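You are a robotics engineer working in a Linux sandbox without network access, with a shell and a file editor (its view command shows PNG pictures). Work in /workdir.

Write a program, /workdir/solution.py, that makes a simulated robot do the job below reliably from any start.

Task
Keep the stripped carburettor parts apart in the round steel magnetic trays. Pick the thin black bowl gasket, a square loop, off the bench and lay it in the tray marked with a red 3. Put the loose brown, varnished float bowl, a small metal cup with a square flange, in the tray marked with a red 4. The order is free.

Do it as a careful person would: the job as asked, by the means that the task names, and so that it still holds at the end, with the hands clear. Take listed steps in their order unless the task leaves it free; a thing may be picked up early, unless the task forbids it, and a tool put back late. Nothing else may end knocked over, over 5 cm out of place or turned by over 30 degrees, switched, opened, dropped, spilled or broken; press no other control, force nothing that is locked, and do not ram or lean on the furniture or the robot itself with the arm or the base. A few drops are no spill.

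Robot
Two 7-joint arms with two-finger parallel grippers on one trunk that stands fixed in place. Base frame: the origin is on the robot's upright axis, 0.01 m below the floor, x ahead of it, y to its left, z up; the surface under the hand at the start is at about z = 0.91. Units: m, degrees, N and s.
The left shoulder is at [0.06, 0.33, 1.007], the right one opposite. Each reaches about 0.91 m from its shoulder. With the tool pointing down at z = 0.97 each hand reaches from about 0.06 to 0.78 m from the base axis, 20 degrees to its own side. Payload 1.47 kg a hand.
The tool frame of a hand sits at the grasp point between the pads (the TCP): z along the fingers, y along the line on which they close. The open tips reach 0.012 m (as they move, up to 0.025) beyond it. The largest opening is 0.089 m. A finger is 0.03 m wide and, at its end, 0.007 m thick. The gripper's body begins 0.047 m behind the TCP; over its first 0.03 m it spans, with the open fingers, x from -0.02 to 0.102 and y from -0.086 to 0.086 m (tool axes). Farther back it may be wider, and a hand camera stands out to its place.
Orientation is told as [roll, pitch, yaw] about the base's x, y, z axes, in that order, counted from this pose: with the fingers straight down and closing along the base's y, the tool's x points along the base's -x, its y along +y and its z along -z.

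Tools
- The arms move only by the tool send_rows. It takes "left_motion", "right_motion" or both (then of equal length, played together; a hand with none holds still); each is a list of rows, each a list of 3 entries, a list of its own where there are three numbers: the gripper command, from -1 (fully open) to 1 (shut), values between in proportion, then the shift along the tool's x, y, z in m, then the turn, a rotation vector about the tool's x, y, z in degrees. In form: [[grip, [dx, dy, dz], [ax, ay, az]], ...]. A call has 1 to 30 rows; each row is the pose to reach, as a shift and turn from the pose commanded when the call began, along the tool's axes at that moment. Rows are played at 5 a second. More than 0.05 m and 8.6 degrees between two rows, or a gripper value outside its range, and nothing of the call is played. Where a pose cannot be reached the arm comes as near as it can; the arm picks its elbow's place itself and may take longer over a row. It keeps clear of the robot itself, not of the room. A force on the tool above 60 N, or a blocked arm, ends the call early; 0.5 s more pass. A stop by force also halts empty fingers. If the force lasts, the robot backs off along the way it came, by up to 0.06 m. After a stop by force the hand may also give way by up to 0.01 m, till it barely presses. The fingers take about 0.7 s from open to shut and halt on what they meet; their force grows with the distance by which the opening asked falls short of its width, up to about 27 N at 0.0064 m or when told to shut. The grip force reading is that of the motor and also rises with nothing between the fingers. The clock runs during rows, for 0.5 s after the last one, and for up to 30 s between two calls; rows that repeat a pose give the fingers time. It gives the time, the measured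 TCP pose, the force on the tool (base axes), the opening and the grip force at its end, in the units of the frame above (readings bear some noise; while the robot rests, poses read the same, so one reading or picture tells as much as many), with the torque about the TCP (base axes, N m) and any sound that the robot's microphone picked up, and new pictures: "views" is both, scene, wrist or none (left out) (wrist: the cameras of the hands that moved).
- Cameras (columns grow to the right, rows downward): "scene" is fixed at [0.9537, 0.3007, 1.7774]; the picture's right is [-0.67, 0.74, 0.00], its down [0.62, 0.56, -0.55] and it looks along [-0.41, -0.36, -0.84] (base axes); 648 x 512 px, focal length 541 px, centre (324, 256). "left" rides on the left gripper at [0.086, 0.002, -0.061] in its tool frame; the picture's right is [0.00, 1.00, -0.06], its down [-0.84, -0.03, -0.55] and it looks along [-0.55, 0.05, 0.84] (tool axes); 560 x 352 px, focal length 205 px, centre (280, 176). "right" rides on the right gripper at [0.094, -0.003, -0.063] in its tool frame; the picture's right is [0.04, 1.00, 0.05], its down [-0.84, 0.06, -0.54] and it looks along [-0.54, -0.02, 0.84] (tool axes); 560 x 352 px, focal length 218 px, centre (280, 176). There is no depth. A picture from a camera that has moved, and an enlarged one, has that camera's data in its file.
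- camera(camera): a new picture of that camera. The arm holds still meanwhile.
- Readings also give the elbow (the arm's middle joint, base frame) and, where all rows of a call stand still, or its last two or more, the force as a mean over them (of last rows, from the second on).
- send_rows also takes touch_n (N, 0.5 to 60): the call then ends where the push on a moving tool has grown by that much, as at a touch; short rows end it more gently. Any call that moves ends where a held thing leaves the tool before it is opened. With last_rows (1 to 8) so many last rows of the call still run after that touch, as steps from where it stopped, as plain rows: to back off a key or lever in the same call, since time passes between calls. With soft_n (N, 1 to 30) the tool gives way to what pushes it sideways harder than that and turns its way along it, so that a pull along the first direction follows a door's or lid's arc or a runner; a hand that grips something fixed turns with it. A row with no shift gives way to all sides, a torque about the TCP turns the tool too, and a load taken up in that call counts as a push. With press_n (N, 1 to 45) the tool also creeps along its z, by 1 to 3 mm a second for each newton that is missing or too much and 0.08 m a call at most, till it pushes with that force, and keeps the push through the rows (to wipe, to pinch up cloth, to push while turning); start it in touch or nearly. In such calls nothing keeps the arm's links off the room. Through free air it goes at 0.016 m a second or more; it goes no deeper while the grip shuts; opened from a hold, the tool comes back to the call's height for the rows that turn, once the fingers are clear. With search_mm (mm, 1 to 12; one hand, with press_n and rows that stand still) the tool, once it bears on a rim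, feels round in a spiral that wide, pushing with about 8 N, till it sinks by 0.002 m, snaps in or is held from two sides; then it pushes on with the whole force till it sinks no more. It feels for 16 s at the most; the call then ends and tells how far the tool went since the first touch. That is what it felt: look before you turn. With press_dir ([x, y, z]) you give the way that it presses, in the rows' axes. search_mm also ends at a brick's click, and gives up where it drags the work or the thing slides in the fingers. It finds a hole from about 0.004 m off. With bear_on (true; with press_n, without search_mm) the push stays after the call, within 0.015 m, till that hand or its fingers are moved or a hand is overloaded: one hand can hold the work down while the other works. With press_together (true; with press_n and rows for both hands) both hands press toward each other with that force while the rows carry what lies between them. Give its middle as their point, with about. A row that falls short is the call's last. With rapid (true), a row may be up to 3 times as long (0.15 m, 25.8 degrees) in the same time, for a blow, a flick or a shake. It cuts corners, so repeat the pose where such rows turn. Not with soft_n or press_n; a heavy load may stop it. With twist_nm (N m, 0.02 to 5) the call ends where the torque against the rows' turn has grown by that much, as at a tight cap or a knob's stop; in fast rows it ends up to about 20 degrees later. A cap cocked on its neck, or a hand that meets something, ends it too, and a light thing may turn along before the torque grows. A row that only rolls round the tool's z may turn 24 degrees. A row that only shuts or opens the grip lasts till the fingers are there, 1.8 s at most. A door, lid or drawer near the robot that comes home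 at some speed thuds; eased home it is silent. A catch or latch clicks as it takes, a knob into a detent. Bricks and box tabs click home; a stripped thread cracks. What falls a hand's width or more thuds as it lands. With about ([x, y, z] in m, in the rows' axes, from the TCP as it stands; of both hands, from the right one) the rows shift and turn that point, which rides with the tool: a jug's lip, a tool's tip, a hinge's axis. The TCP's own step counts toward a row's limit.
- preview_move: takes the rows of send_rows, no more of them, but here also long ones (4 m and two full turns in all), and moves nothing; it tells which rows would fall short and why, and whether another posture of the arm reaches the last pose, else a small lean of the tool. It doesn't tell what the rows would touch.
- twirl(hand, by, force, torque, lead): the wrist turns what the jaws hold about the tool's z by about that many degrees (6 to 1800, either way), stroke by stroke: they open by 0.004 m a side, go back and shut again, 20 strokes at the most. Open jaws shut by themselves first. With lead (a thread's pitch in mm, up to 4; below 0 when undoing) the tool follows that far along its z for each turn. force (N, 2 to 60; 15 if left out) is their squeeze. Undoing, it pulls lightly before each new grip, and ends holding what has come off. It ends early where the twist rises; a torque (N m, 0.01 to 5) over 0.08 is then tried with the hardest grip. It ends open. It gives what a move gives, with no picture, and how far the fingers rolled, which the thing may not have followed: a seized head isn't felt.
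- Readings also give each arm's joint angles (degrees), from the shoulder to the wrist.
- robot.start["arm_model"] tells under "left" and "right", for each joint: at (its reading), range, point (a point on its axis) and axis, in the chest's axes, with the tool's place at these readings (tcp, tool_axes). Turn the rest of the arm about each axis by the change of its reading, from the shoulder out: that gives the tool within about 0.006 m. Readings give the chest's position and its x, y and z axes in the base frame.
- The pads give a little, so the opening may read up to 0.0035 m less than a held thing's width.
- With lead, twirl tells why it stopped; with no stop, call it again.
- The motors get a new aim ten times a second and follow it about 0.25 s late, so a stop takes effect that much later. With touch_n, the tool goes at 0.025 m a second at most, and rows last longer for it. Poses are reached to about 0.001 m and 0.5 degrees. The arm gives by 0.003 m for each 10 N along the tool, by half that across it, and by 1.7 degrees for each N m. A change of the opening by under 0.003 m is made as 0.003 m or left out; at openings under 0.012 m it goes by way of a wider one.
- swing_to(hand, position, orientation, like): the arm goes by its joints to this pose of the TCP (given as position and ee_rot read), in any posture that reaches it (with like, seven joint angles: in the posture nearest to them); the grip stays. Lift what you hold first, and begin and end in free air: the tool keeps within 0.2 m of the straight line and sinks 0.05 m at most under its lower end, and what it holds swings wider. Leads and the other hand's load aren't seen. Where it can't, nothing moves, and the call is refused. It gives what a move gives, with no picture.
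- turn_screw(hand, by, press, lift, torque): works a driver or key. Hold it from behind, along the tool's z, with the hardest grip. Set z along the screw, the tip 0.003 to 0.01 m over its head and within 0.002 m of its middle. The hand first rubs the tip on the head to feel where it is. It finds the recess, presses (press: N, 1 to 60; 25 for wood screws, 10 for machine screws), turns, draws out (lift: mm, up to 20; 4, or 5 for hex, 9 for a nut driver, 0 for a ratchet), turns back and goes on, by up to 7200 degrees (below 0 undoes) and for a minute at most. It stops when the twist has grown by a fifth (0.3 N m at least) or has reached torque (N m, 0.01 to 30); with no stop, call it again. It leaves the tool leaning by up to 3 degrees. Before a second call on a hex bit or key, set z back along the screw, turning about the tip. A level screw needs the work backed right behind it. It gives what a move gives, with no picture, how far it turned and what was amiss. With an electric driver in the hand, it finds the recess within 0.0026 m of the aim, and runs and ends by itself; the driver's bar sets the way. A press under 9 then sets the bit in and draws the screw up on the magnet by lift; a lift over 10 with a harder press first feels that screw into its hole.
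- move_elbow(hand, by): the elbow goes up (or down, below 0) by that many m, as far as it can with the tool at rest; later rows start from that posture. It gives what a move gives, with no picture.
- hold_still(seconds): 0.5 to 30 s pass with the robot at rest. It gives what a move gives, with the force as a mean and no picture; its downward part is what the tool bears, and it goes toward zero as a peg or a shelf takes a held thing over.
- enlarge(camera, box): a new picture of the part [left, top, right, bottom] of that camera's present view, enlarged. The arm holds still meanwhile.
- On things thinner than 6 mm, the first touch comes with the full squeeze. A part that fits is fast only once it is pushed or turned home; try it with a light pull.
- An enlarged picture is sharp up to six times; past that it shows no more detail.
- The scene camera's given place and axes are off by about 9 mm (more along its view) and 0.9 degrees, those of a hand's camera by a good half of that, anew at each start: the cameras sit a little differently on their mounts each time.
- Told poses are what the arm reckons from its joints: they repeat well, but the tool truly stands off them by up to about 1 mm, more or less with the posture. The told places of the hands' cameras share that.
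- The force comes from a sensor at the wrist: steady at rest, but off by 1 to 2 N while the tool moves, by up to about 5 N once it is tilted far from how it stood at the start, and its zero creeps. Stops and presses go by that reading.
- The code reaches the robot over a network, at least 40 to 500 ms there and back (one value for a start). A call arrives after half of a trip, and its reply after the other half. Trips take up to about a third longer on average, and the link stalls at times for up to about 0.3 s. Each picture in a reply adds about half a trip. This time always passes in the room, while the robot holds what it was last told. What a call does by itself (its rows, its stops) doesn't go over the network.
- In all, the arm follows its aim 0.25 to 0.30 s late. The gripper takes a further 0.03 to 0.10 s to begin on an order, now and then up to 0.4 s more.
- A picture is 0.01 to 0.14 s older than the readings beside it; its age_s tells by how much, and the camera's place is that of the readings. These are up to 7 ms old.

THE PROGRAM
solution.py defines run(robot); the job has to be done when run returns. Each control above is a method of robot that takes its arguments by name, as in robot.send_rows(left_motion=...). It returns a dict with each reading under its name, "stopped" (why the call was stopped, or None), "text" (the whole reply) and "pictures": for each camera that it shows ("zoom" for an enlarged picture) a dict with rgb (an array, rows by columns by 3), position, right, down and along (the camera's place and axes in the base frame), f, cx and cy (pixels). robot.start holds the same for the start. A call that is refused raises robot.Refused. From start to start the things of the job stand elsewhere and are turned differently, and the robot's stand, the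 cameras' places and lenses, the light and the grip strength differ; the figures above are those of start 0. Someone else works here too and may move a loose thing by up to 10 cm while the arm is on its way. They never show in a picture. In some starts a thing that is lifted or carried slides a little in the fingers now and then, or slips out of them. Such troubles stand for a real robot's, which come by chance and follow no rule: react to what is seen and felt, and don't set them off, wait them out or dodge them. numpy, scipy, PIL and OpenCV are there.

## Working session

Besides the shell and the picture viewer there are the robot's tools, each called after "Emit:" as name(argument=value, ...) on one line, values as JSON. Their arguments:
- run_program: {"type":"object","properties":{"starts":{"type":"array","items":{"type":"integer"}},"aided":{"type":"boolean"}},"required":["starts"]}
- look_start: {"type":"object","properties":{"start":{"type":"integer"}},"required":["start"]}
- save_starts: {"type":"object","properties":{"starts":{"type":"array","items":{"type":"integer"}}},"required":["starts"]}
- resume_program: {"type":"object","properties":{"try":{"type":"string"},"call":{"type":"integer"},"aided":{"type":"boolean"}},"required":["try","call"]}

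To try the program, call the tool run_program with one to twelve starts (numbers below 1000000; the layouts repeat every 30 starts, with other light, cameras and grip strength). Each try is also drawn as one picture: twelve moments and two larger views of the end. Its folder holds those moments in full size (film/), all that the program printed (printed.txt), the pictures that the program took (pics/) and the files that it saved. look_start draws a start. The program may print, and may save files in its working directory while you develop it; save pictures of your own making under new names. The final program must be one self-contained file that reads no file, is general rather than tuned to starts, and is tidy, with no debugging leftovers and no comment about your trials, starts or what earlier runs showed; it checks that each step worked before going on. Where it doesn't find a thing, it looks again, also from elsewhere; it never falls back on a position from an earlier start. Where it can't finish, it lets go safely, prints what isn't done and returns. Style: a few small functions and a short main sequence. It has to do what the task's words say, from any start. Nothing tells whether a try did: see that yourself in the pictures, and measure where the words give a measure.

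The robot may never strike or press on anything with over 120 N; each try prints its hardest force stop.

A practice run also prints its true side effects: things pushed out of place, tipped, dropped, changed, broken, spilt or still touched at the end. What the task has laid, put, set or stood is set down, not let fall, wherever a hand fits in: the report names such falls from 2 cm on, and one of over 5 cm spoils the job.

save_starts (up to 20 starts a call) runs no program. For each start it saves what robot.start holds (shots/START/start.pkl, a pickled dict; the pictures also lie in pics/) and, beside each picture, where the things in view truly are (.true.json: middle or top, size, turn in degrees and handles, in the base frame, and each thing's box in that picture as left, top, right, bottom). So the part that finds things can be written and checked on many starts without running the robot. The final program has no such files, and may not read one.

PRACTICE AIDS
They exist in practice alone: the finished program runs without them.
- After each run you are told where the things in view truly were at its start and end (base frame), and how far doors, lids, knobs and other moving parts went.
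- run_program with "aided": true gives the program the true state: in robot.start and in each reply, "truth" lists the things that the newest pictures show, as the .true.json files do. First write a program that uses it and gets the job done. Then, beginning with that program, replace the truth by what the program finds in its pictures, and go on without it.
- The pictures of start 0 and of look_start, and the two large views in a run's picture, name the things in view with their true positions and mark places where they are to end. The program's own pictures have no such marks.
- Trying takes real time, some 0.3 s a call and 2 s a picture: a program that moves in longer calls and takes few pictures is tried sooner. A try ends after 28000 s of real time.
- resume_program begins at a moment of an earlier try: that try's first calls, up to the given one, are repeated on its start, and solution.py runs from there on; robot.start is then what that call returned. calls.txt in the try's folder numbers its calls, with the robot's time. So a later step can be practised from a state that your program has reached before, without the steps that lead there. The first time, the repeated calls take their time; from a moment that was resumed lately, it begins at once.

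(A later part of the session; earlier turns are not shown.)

View /workdir/dev/m0.png

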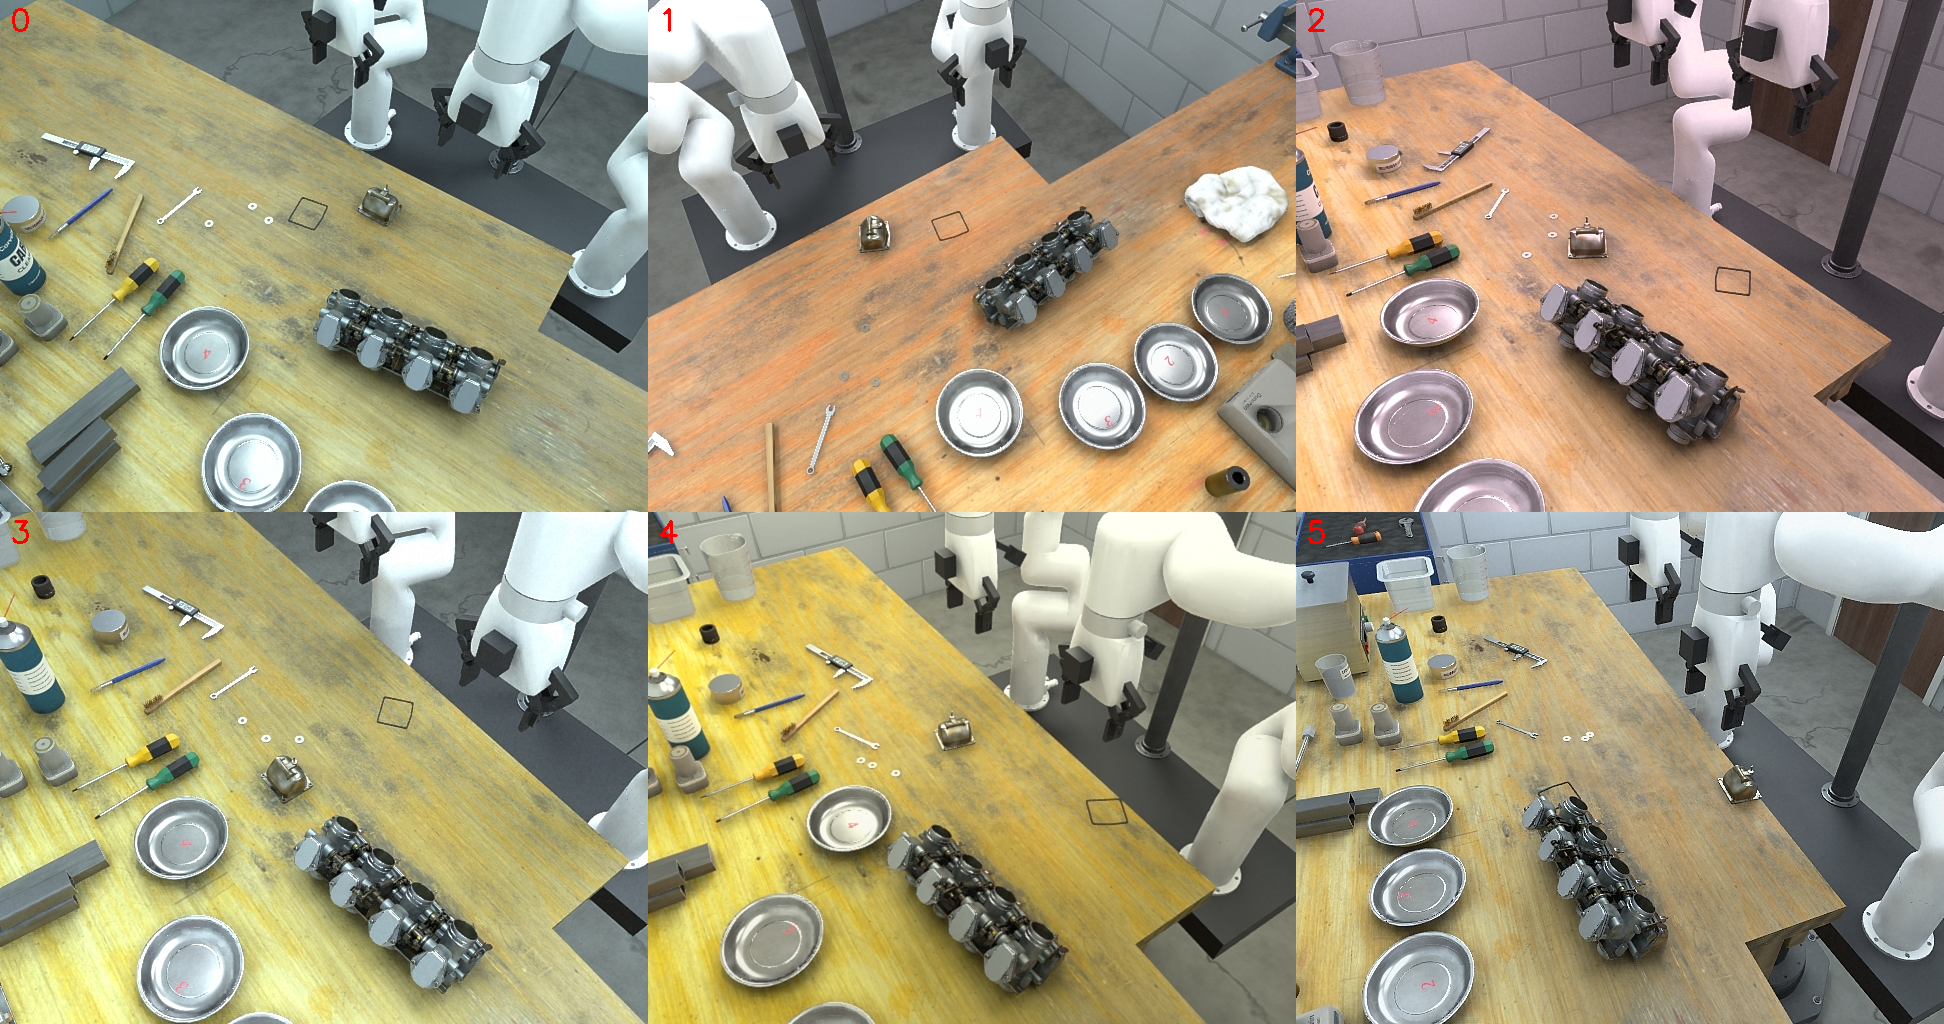

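View /workdir/dev/m6.png

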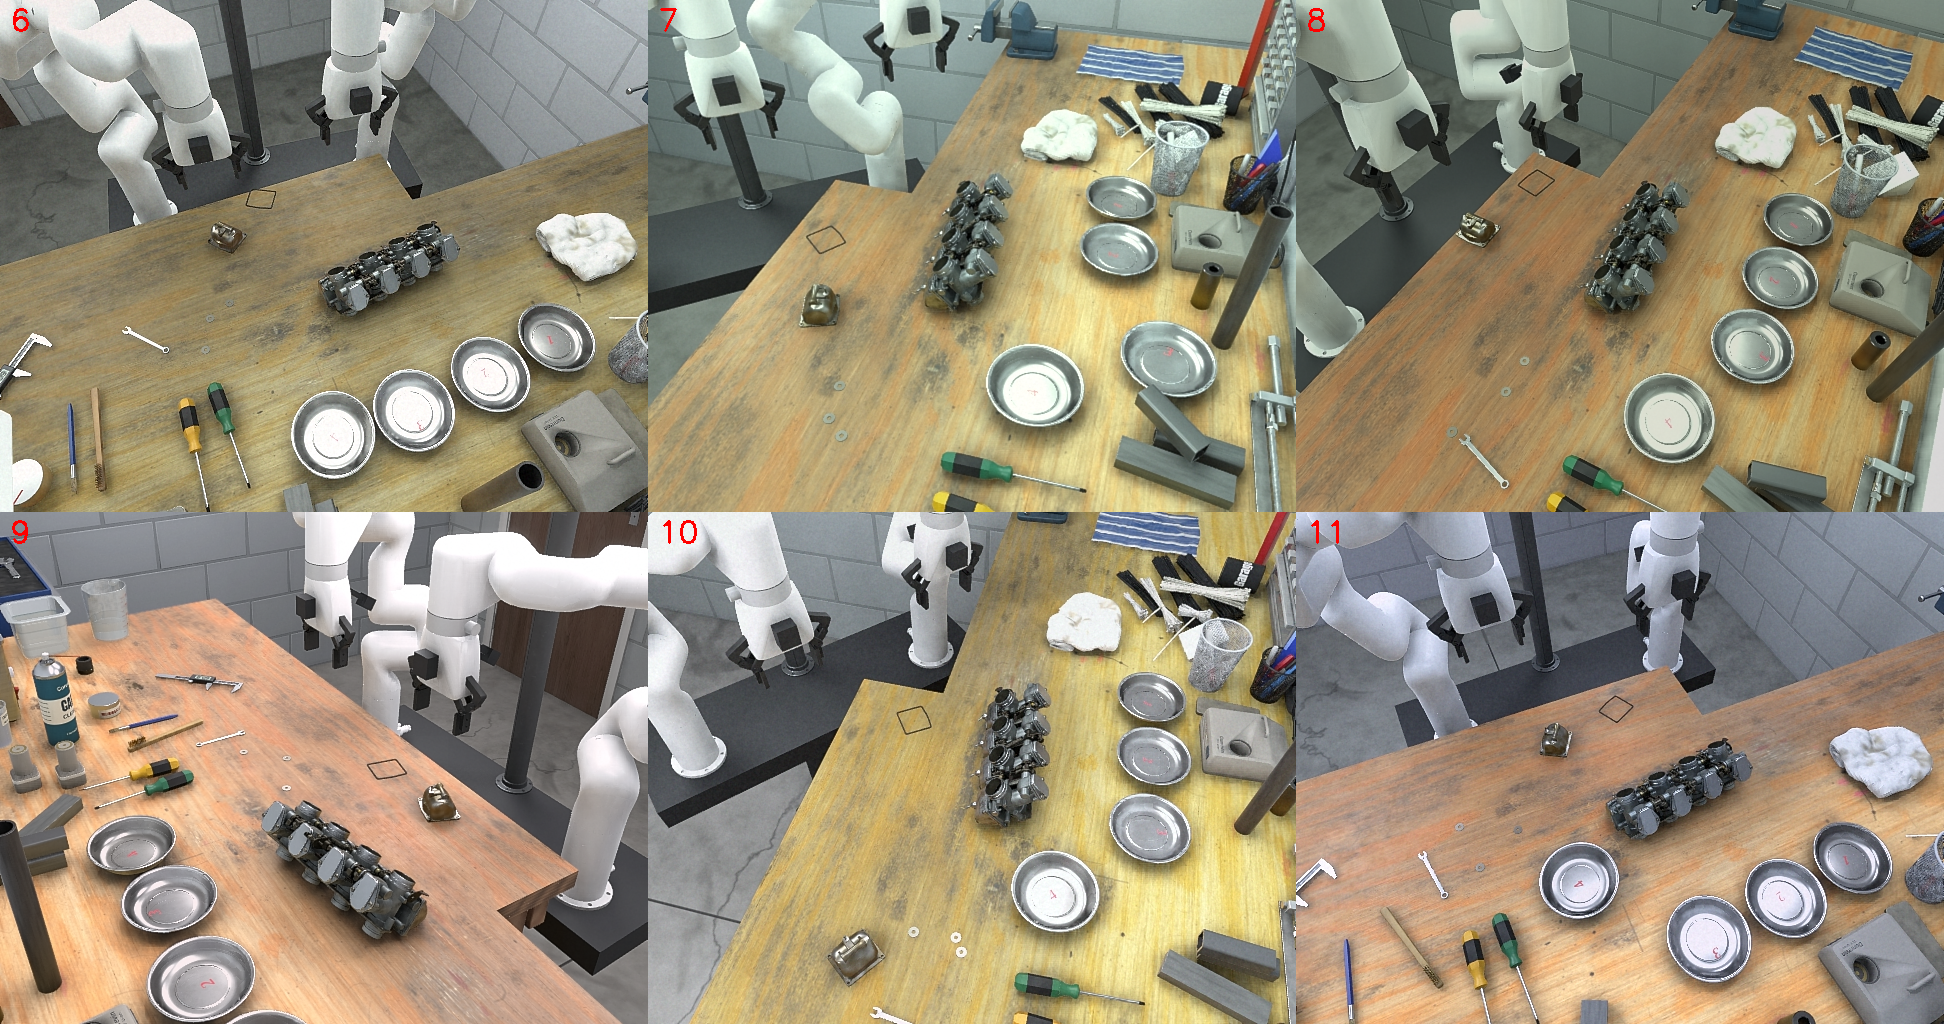

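View /workdir/dev/m12.png

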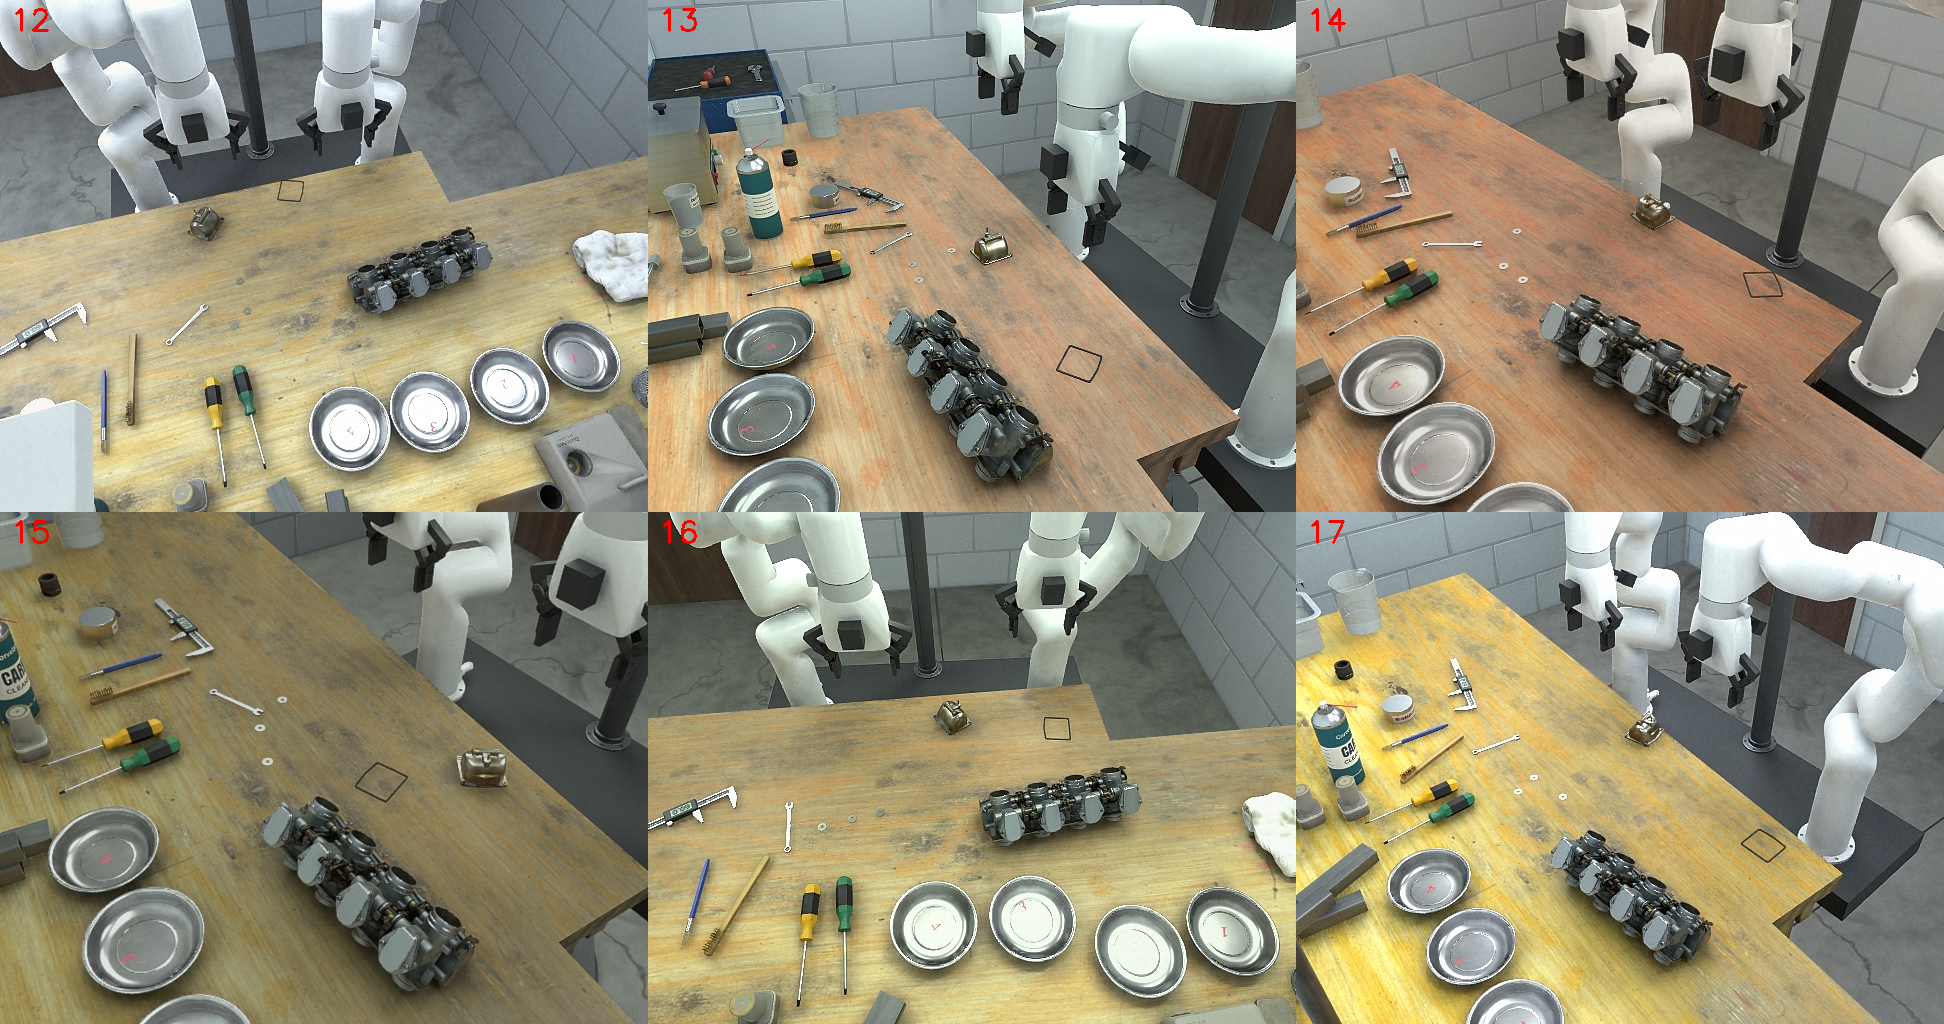

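View /workdir/dev/m18.png

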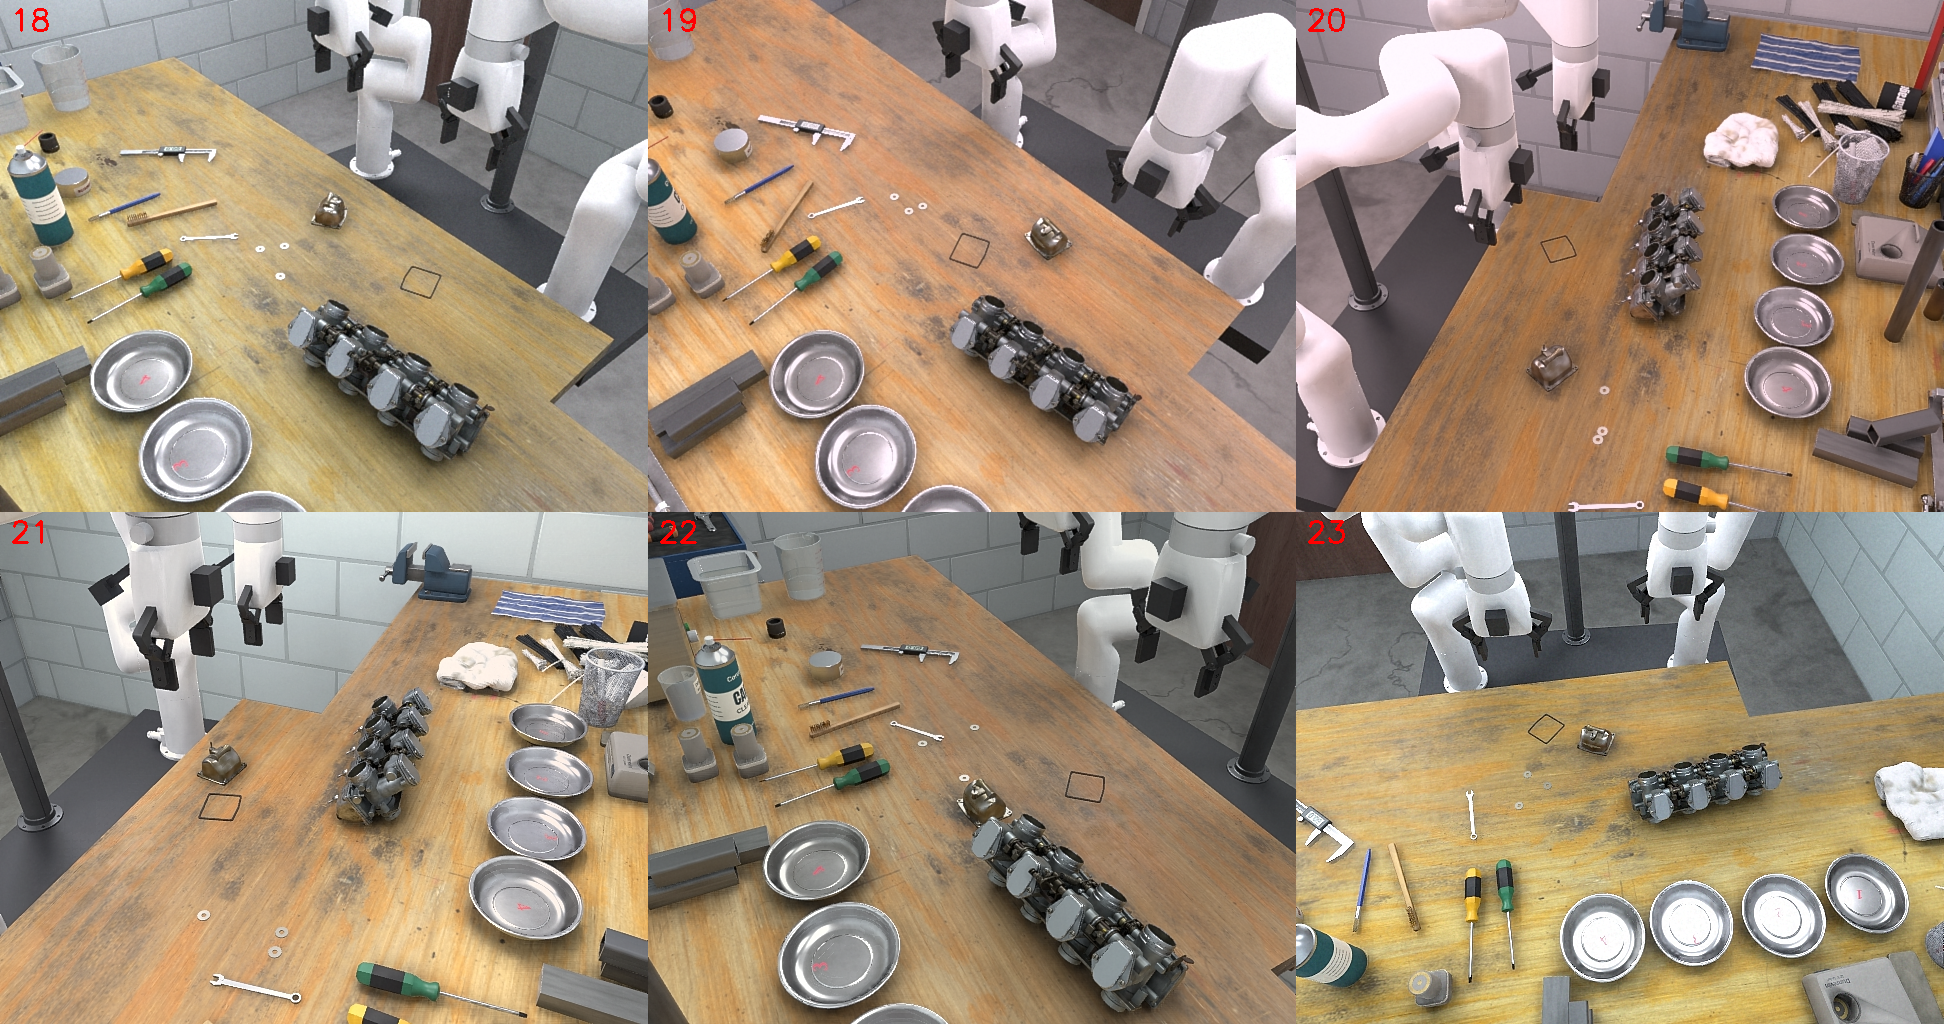

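View /workdir/dev/m24.png

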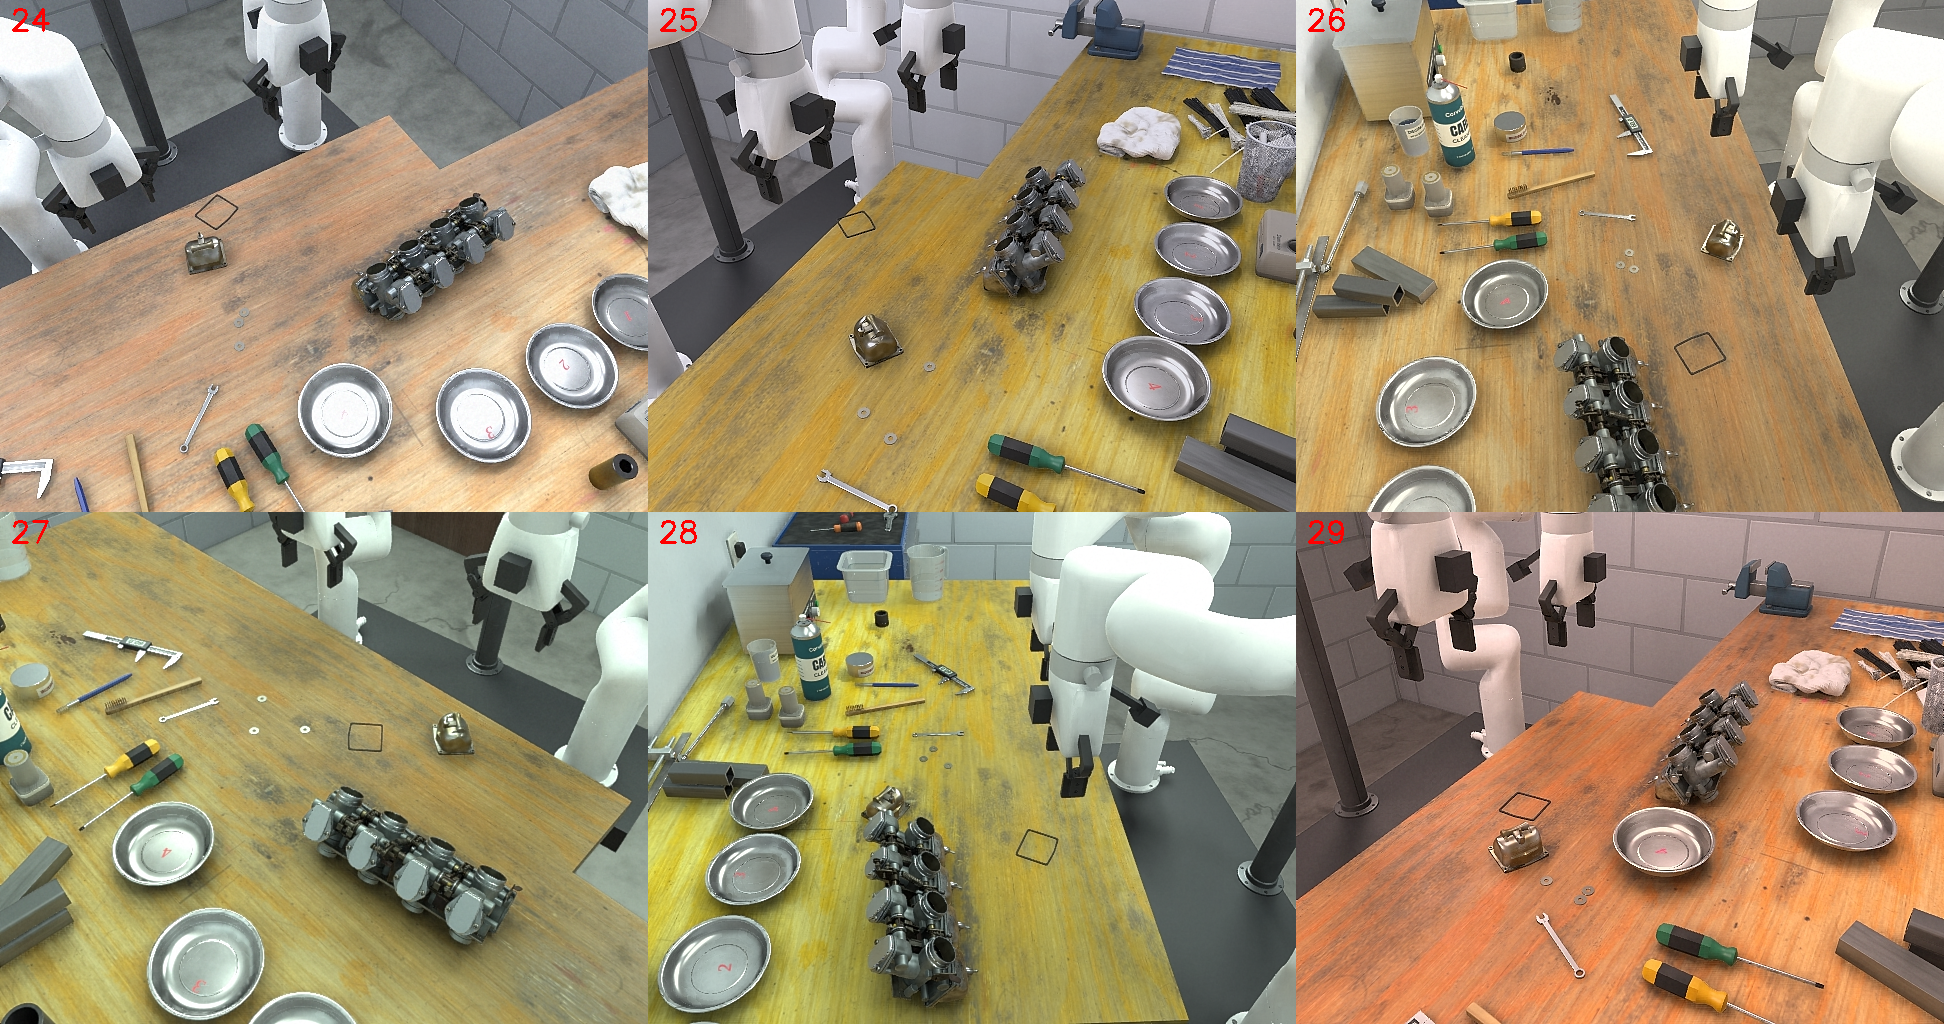

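```bash
cd /workdir; cat > dev/lib0.py <<'E'
import numpy as np, cv2, pickle, time
from scipy.spatial.transform import Rotation as Rot
R0=np.diag([-1.,1,-1])
def pose(r,h): return np.array(r[h+'_position']), Rot.from_euler('xyz',r[h+'_ee_rot'],degrees=True).as_matrix()@R0
def eul(R): return Rot.from_matrix(R@R0).as_euler('xyz',degrees=True)
def proj(p,X):
    d=np.asarray(X,float)-p['position']; z=d@p['along']
    return np.stack([p['cx']+p['f']*(d@p['right'])/z,p['cy']+p['f']*(d@p['down'])/z],-1)
def lean(az,t):
    # camera on the side toward az; fingers lean toward az by t
    return Rot.from_euler('z',az,degrees=True).as_matrix()@Rot.from_euler('y',-t,degrees=True).as_matrix()@np.diag([1.,-1,-1])
def truth(r): return {t['name']:t for t in (r['truth']['things'] if isinstance(r['truth'],dict) else r['truth'])}
def zoom(robot,p,X,rad,cam='scene'):
    u=proj(p,X); s=p['f']*rad/((np.array(X)-p['position'])@p['along'])
    H,W=p['rgb'].shape[:2]
    box=[int(max(0,u[0]-s)),int(max(0,u[1]-s)),int(min(W,u[0]+s)),int(min(H,u[1]+s))]
    return robot.enlarge(camera=cam,box=box)
E
cat dev/lib0.py > solution.py; cat >> solution.py <<'E'
def run(robot):
    s=robot.start; print([a for a in dir(robot) if not a.startswith('_')]); print(s['truth'])
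    T=truth(s); p=s['pictures']['scene']
    for n,rad in [('hardened old gasket',.07),('spare float bowl',.07),('magnetic tray 3',.09),('magnetic tray 4',.09),('carburettor bank',.19)]:
        r=zoom(robot,p,T[n].get('centre',T[n].get('top')),rad)
        print(r['text'],{k:(v if k!='rgb' else v.shape) for k,v in r['pictures']['zoom'].items()}, list(r))
    r=zoom(robot,s['pictures']['right'],T['spare float bowl']['centre'],.07,'right')
    print(r['text'],{k:(v if k!='rgb' else v.shape) for k,v in r['pictures']['zoom'].items()})
    r=robot.preview_move(right_motion=[[-1,[0,0,0],[0,0,90]],[-1,[0,0,0],[0,0,179]],[-1,[-.6,0,0],[0,0,179]]]); print(r)
    r=robot.preview_move(right_motion=[[-1,[0,0,0],[0,0,-90]],[-1,[0,0,0],[0,0,-179]]]); print(r)
    for h,P,az,t in [('left',[.35,.45,1.2],0,10),('right',[.45,-.15,1.1],20,10),('right',[.55,-.1,1.1],-50,80),('right',[.75,-.1,1.1],20,35)]:
        try:
            r=robot.swing_to(hand=h,position=P,orientation=list(eul(lean(az,t)))); print(r['text'])
            robot.camera(camera='scene');robot.camera(camera=h)
        except robot.Refused as e: print('refused',e)
E
```

```text
(no output)
```

Emit:
run_program(starts=[0], aided=true)

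```text
start 0: the program ran to its end; ended at 15 s after 20 calls; force stops 0; side effects: none; picture: runs/003_start0/film.png
truly, at the start (base frame, m): hardened old gasket middle [0.462, -0.174, 0.911], turned 18.0 degrees; magnetic tray 3 top [0.876, 0.096, 0.921], turned -79.0 degrees; spare float bowl middle [0.356, -0.074, 0.939], turned 97.0 degrees; magnetic tray 4 top [0.801, -0.094, 0.921], turned -77.0 degrees; choke lever middle [0.567, 0.16, 0.984], turned to -0.0 degrees (shut 0.0, open 72.0); throttle lever middle [0.616, 0.16, 1.011], turned to -0.0 degrees (shut 0.0, open 55.0); steel washer middle [0.528, -0.22, 0.911], turned -119.0 degrees; steel washer middle [0.524, -0.27, 0.911], turned -51.0 degrees; carburettor bank middle [0.597, 0.158, 0.965], turned -76.0 degrees; float bowl middle [0.557, 0.109, 0.927], turned -76.0 degrees; float bowl middle [0.538, 0.181, 0.927], turned -76.0 degrees; top cover middle [0.649, 0.132, 1.014], turned -76.0 degrees; top cover middle [0.631, 0.205, 1.014], turned -76.0 degrees; float bowl middle [0.576, 0.036, 0.927], turned -76.0 degrees; top cover middle [0.668, 0.06, 1.014], turned -76.0 degrees; float bowl middle [0.519, 0.254, 0.927], turned -76.0 degrees
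truly, at the end (base frame, m): hardened old gasket middle [0.462, -0.174, 0.911], turned 18.0 degrees; magnetic tray 3 top [0.876, 0.096, 0.921], turned -79.0 degrees; spare float bowl middle [0.356, -0.074, 0.939], turned 97.0 degrees; magnetic tray 4 top [0.801, -0.094, 0.921], turned -77.0 degrees; magnetic tray middle [0.801, -0.094, 0.929], turned -77.0 degrees; cover screw middle [0.675, 0.042, 1.007], turned -76.0 degrees; top cover middle [0.668, 0.06, 1.014], turned -76.0 degrees; cover screw middle [0.665, 0.078, 1.007], turned -76.0 degrees; cross-head screwdriver middle [0.826, -0.229, 0.923], turned -170.0 degrees; cover screw middle [0.656, 0.114, 1.007], turned -76.0 degrees; top cover middle [0.649, 0.132, 1.014], turned -76.0 degrees; flat screwdriver middle [0.843, -0.293, 0.923], turned -174.0 degrees; float bowl middle [0.576, 0.036, 0.927], turned -76.0 degrees; cover screw middle [0.647, 0.151, 1.007], turned -76.0 degrees; magnetic tray middle [0.876, 0.096, 0.926], turned -79.0 degrees; throttle lever middle [0.616, 0.16, 1.011], turned to -0.0 degrees (shut 0.0, open 55.0)
truly, parts that move: choke lever turns from 0 (shut) to 72 (open) degrees: -0 at the start, -0 to -0 on the way, -0 at the end; throttle lever turns from 0 (shut) to 55 (open) degrees: -0 at the start, -0 to -0 on the way, -0 at the end
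9, 0.2041, 1.2712]
right_position: [0.3263, -0.2161, 1.1641]
right_ee_rot: [0.2, -0.1, 0.0]
right_wrist_force: [-0.1, -0.1, 0.3]
right_moment: [0.02, 0.0, 0.0]
right_width: 0.0888
right_grip_force: 0.1
right_joint angles: [62.6, -37.3, -23.2, 113.3, -14.0, 101.3, -139.0]
right_elbow: [0.0139, -0.4628, 1.2692]
chest position: [-0.0002, 0.0001, 1.0068]
chest axes: [[1.0, 0.0, 0.0001], [0.0, 1.0, 0.0], [-0.0001, 0.0, 1.0]]
time_s: 7.1
left_position: [0.35, 0.45, 1.2001]
left_ee_rot: [-0.2, 9.9, 179.9]
left_wrist_force: [0.2, 0.3, 0.2]
left_moment: [-0.05, 0.03, -0.02]
left_width: 0.0888
left_grip_force: 0.1
left_joint angles: [-60.3, -36.7, 19.1, 110.0, 18.2, 97.2, -40.5]
left_elbow: [0.008, 0.204, 1.2721]
right_position: [0.4499, -0.1498, 1.1002]
right_ee_rot: [-0.1, 9.9, -159.9]
right_wrist_force: [-0.1, 0.4, 0.3]
right_moment: [-0.07, 0.0, -0.02]
right_width: 0.0888
right_grip_force: 0.1
right_joint angles: [-51.4, -39.0, 53.9, 113.4, 34.7, 82.7, -23.9]
right_elbow: [-0.0068, -0.1779, 1.2539]
chest position: [-0.0001, 0.0001, 1.0068]
chest axes: [[1.0, 0.0, 0.0], [0.0, 1.0, 0.0], [0.0, 0.0, 1.0]]
time_s: 11.0
left_position: [0.35, 0.4501, 1.2001]
left_ee_rot: [-0.2, 9.9, 180.0]
left_wrist_force: [0.1, 0.5, -0.1]
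left_moment: [-0.07, 0.0, -0.02]
left_width: 0.0888
left_grip_force: 0.0
left_joint angles: [-60.3, -36.7, 19.1, 110.0, 18.1, 97.3, -40.5]
left_elbow: [0.008, 0.204, 1.2721]
right_position: [0.5503, -0.1, 1.0994]
right_ee_rot: [1.0, 79.8, 131.0]
right_wrist_force: [3.3, 1.1, -4.5]
right_moment: [-0.47, -0.32, -0.5]
right_width: 0.0888
right_grip_force: 0.0
right_joint angles: [56.0, 15.7, -4.6, 102.8, -74.5, 94.5, 119.7]
right_elbow: [0.136, -0.2249, 1.2752]
chest position: [-0.0001, 0.0001, 1.0068]
chest axes: [[1.0, 0.0001, 0.0], [-0.0001, 1.0, 0.0], [0.0, 0.0, 1.0]]
time_s: 14.2
left_position: [0.3501, 0.45, 1.2001]
left_ee_rot: [-0.2, 9.9, 179.9]
left_wrist_force: [0.2, 0.1, -0.2]
left_moment: [-0.01, 0.02, 0.0]
left_width: 0.0888
left_grip_force: 0.0
left_joint angles: [-60.2, -36.7, 19.1, 110.0, 18.2, 97.3, -40.5]
left_elbow: [0.008, 0.204, 1.2721]
right_position: [0.7504, -0.1007, 1.1]
right_ee_rot: [-0.2, 34.9, -159.9]
right_wrist_force: [0.5, 0.6, -0.9]
right_moment: [-0.04, 0.02, -0.07]
right_width: 0.0888
right_grip_force: 0.1
right_joint angles: [-5.4, 28.7, 32.5, 75.2, -19.9, 45.8, 8.4]
right_elbow: [0.2409, -0.3191, 1.243]
chest position: [-0.0001, 0.0001, 1.0068]
chest axes: [[1.0, -0.0001, 0.0], [0.0001, 1.0, 0.0], [0.0, 0.0, 1.0]]
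```

```bash
cd /workdir/runs/003_start0; ls . pics; cat calls.txt; grep -v -E '^(left_|right_|chest)' printed.txt | cut -c1-900
```

```text
.:
calls.txt
film
film.png
pics
printed.txt
solution.py

pics:
000_left.json
000_left.png
000_right.json
000_right.png
000_scene.json
000_scene.png
001_zoom.json
001_zoom.png
002_zoom.json
002_zoom.png
003_zoom.json
003_zoom.png
004_zoom.json
004_zoom.png
005_zoom.json
005_zoom.png
006_zoom.json
006_zoom.png
010_scene.json
010_scene.png
011_left.json
011_left.png
013_scene.json
013_scene.png
014_right.json
014_right.png
016_scene.json
016_scene.png
017_right.json
017_right.png
019_scene.json
019_scene.png
020_right.json
020_right.png
1 0.1 s enlarge
2 0.2 s enlarge
3 0.3 s enlarge
4 0.5 s enlarge
5 0.6 s enlarge
6 0.8 s enlarge
7 0.9 s preview_move
8 1.0 s preview_move
9 3.8 s swing_to
10 3.9 s camera
11 4.0 s camera
12 7.1 s swing_to
13 7.2 s camera
14 7.3 s camera
15 11.0 s swing_to
16 11.1 s camera
17 11.2 s camera
18 14.2 s swing_to
19 14.3 s camera
20 14.4 s camera
['Refused', 'start']
[{'name': 'hardened old gasket', 'centre': [0.462, -0.174, 0.911], 'size': [0.069, 0.062, 0.002], 'yaw': 18.0, 'tilt': 0, 'foot_top_z': [0.91, 0.912]}, {'name': 'magnetic tray 3', 'top': [0.876, 0.096, 0.921], 'size': [0.08, 0.08], 'yaw': -79.0}, {'name': 'spare float bowl', 'centre': [0.356, -0.074, 0.939], 'size': [0.074, 0.066, 0.058], 'yaw': 97.0, 'tilt': 0, 'foot_top_z': [0.91, 0.968]}, {'name': 'magnetic tray 4', 'top': [0.801, -0.094, 0.921], 'size': [0.08, 0.08], 'yaw': -77.0}, {'name': 'choke lever', 'centre': [0.567, 0.16, 0.984], 'handles': [[0.515, 0.289, 0.984]], 'moves': 'turns', 'axis': [-0.25, 0.97, 0.0], 'pivot': [0.573, 0.151, 0.984], 'now': -0.0, 'shut_open': [0.0, 72.0]}, {'name': 'throttle lever', 'centre': [0.616, 0.16, 1.011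], 'handles': [[0.642, 0.153, 1.032]], 'moves': 'turns', 'axis': [0.25, -0.97, 0.0], 'pivot': [0.616, 0.163, 1.013], 'now': -0.0, 'shut_open': 
7.42 times; it has an f, cx and cy of its own {'position': array([0.9537, 0.3007, 1.7774]), 'right': array([-0.6678,  0.7443,  0.    ]), 'down': array([ 0.6237,  0.5596, -0.5458]), 'along': array([-0.4062, -0.3645, -0.8379]), 'f': 4013.5, 'cx': 416.8, 'cy': 623.3, 'age_s': 0.074, 'rgb': (512, 648, 3)} ['stopped', 'text', '7.42 times; it has an f, cx and cy of its own', 'truth', 'pictures']
7.31 times; it has an f, cx and cy of its own {'position': array([0.9537, 0.3007, 1.7774]), 'right': array([-0.6678,  0.7443,  0.    ]), 'down': array([ 0.6237,  0.5596, -0.5458]), 'along': array([-0.4062, -0.3645, -0.8379]), 'f': 3956.1, 'cx': -114.9, 'cy': 716.8, 'age_s': 0.081, 'rgb': (512, 648, 3)} ['stopped', 'text', '7.31 times; it has an f, cx and cy of its own', 'truth', 'pictures']
4.41 times; it has an f, cx and cy of its own {'position': array([0.9537, 0.3007, 1.7774]), 'right': array([-0.6678,  0.7443,  0.    ]), 'down': array([ 0.6237,  0.5596, -0.5458]), 'along': array([-0.4062, -0.3645, -0.8379]), 'f': 2387.3, 'cx': 617.5, 'cy': -617.9, 'age_s': 0.078, 'rgb': (512, 648, 3)} ['stopped', 'text', '4.41 times; it has an f, cx and cy of its own', 'truth', 'pictures']
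4.83 times; it has an f, cx and cy of its own {'position': array([0.9537, 0.3007, 1.7774]), 'right': array([-0.6678,  0.7443,  0.    ]), 'down': array([ 0.6237,  0.5596, -0.5458]), 'along': array([-0.4062, -0.3645, -0.8379]), 'f': 2612.5, 'cx': 869.8, 'cy': -169.1, 'age_s': 0.085, 'rgb': (512, 648, 3)} ['stopped', 'text', '4.83 times; it has an f, cx and cy of its own', 'truth', 'pictures']
2.18 times; it has an f, cx and cy of its own {'position': array([0.9537, 0.3007, 1.7774]), 'right': array([-0.6678,  0.7443,  0.    ]), 'down': array([ 0.6237,  0.5596, -0.5458]), 'along': array([-0.4062, -0.3645, -0.8379]), 'f': 1178.4, 'cx': 147.5, 'cy': 67.5, 'age_s': 0.082, 'rgb': (512, 648, 3)} ['stopped', 'text', '2.18 times; it has an f, cx and cy of its own', 'truth', 'pictures']
3.56 times; it has an f, cx and cy of its own {'position': array([ 0.2333, -0.2187,  1.2289]), 'right': array([-0.0385,  0.9979, -0.0506]), 'down': array([0.8374, 0.0598, 0.5433]), 'along': array([ 0.5452, -0.0215, -0.8381]), 'f': 775.1, 'cx': -107.6, 'cy': 295.1, 'age_s': 0.078, 'rgb': (352, 560, 3)}
{'stopped': None, 'text': 'right hand would fall short: row 3 (row 3: the arm is stretched; short by 0.292 m and 0.0 degrees; no clear posture reaches the last pose from here)', 'right hand would fall short': 'row 3 (row 3: the arm is stretched; short by 0.292 m and 0.0 degrees; no clear posture reaches the last pose from here)', 'truth': [{'name': 'hardened old gasket', 'centre': [0.462, -0.174, 0.911], 'size': [0.069, 0.062, 0.002], 'yaw': 18.0, 'tilt': 0, 'foot_top_z': [0.91, 0.912]}, {'name': 'magnetic tray 3', 'top': [0.876, 0.096, 0.921], 'size': [0.08, 0.08], 'yaw': -79.0}, {'name': 'spare float bowl', 'centre': [0.356, -0.074, 0.939], 'size': [0.074, 0.066, 0.058], 'yaw': 97.0, 'tilt': 0, 'foot_top_z':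 [0.91, 0.968]}, {'name': 'magnetic tray 4', 'top': [0.801, -0.094, 0.921], 'size': [0.08, 0.08], 'yaw': -77.0}, {'name': 'choke lever', 'centre': [0.567, 0.16, 0.984], 'handles': [
{'stopped': None, 'text': "right hand would fall short: row 2 (row 2: the arm would meet the robot's body; short by 0.0 m and 69.0 degrees; another posture of the arm reaches the last pose)", 'right hand would fall short': "row 2 (row 2: the arm would meet the robot's body; short by 0.0 m and 69.0 degrees; another posture of the arm reaches the last pose)", 'truth': [{'name': 'hardened old gasket', 'centre': [0.462, -0.174, 0.911], 'size': [0.069, 0.062, 0.002], 'yaw': 18.0, 'tilt': 0, 'foot_top_z': [0.91, 0.912]}, {'name': 'magnetic tray 3', 'top': [0.876, 0.096, 0.921], 'size': [0.08, 0.08], 'yaw': -79.0}, {'name': 'spare float bowl', 'centre': [0.356, -0.074, 0.939], 'size': [0.074, 0.066, 0.058], 'yaw': 97.0, 'tilt': 0, 'foot_top_z': [0.91, 0.968]}, {'name': 'magnetic tray 4', 'top': [0.801, -0.094, 0.921], 'size': [0.08, 0.08], 'yaw': -77.0}, {'name': 'choke lever', 'centre': [0.567
time_s: 3.8
time_s: 7.1
time_s: 11.0
time_s: 14.2
```

```bash
cd /workdir; cat > dev/m.py <<'E'
import sys,numpy as np
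from PIL import Image,ImageDraw
def mont(fs,out,cols=3,scale=1.,labels=None):
    ims=[Image.open(f).convert('RGB') if isinstance(f,str) else Image.fromarray(f).convert('RGB') for f in fs]
    ims=[i.resize((int(i.width*scale),int(i.height*scale)),Image.LANCZOS) for i in ims]
    w=max(i.width for i in ims);h=max(i.height for i in ims)
    M=Image.new('RGB',(w*cols,h*((len(ims)+cols-1)//cols)))
    for k,i in enumerate(ims):
        l=labels[k] if labels else (fs[k].split('/')[-1] if isinstance(fs[k],str) else '')
        ImageDraw.Draw(i).text((3,2),str(l),fill=(255,0,255))
        M.paste(i,(k%cols*w,k//cols*h))
    M.save(out)
if __name__=='__main__': mont(sys.argv[3:],'/workdir/dev/v.png',int(sys.argv[1]),float(sys.argv[2]))
E
python3 dev/m.py 3 1 runs/003_start0/pics/00[1-6]_zoom.png; cp dev/v.png dev/v2.png; python3 dev/m.py 3 1 runs/003_start0/pics/01[369]_scene.png runs/003_start0/pics/0{14,17,20}_right.png
```

```text
(no output)
```

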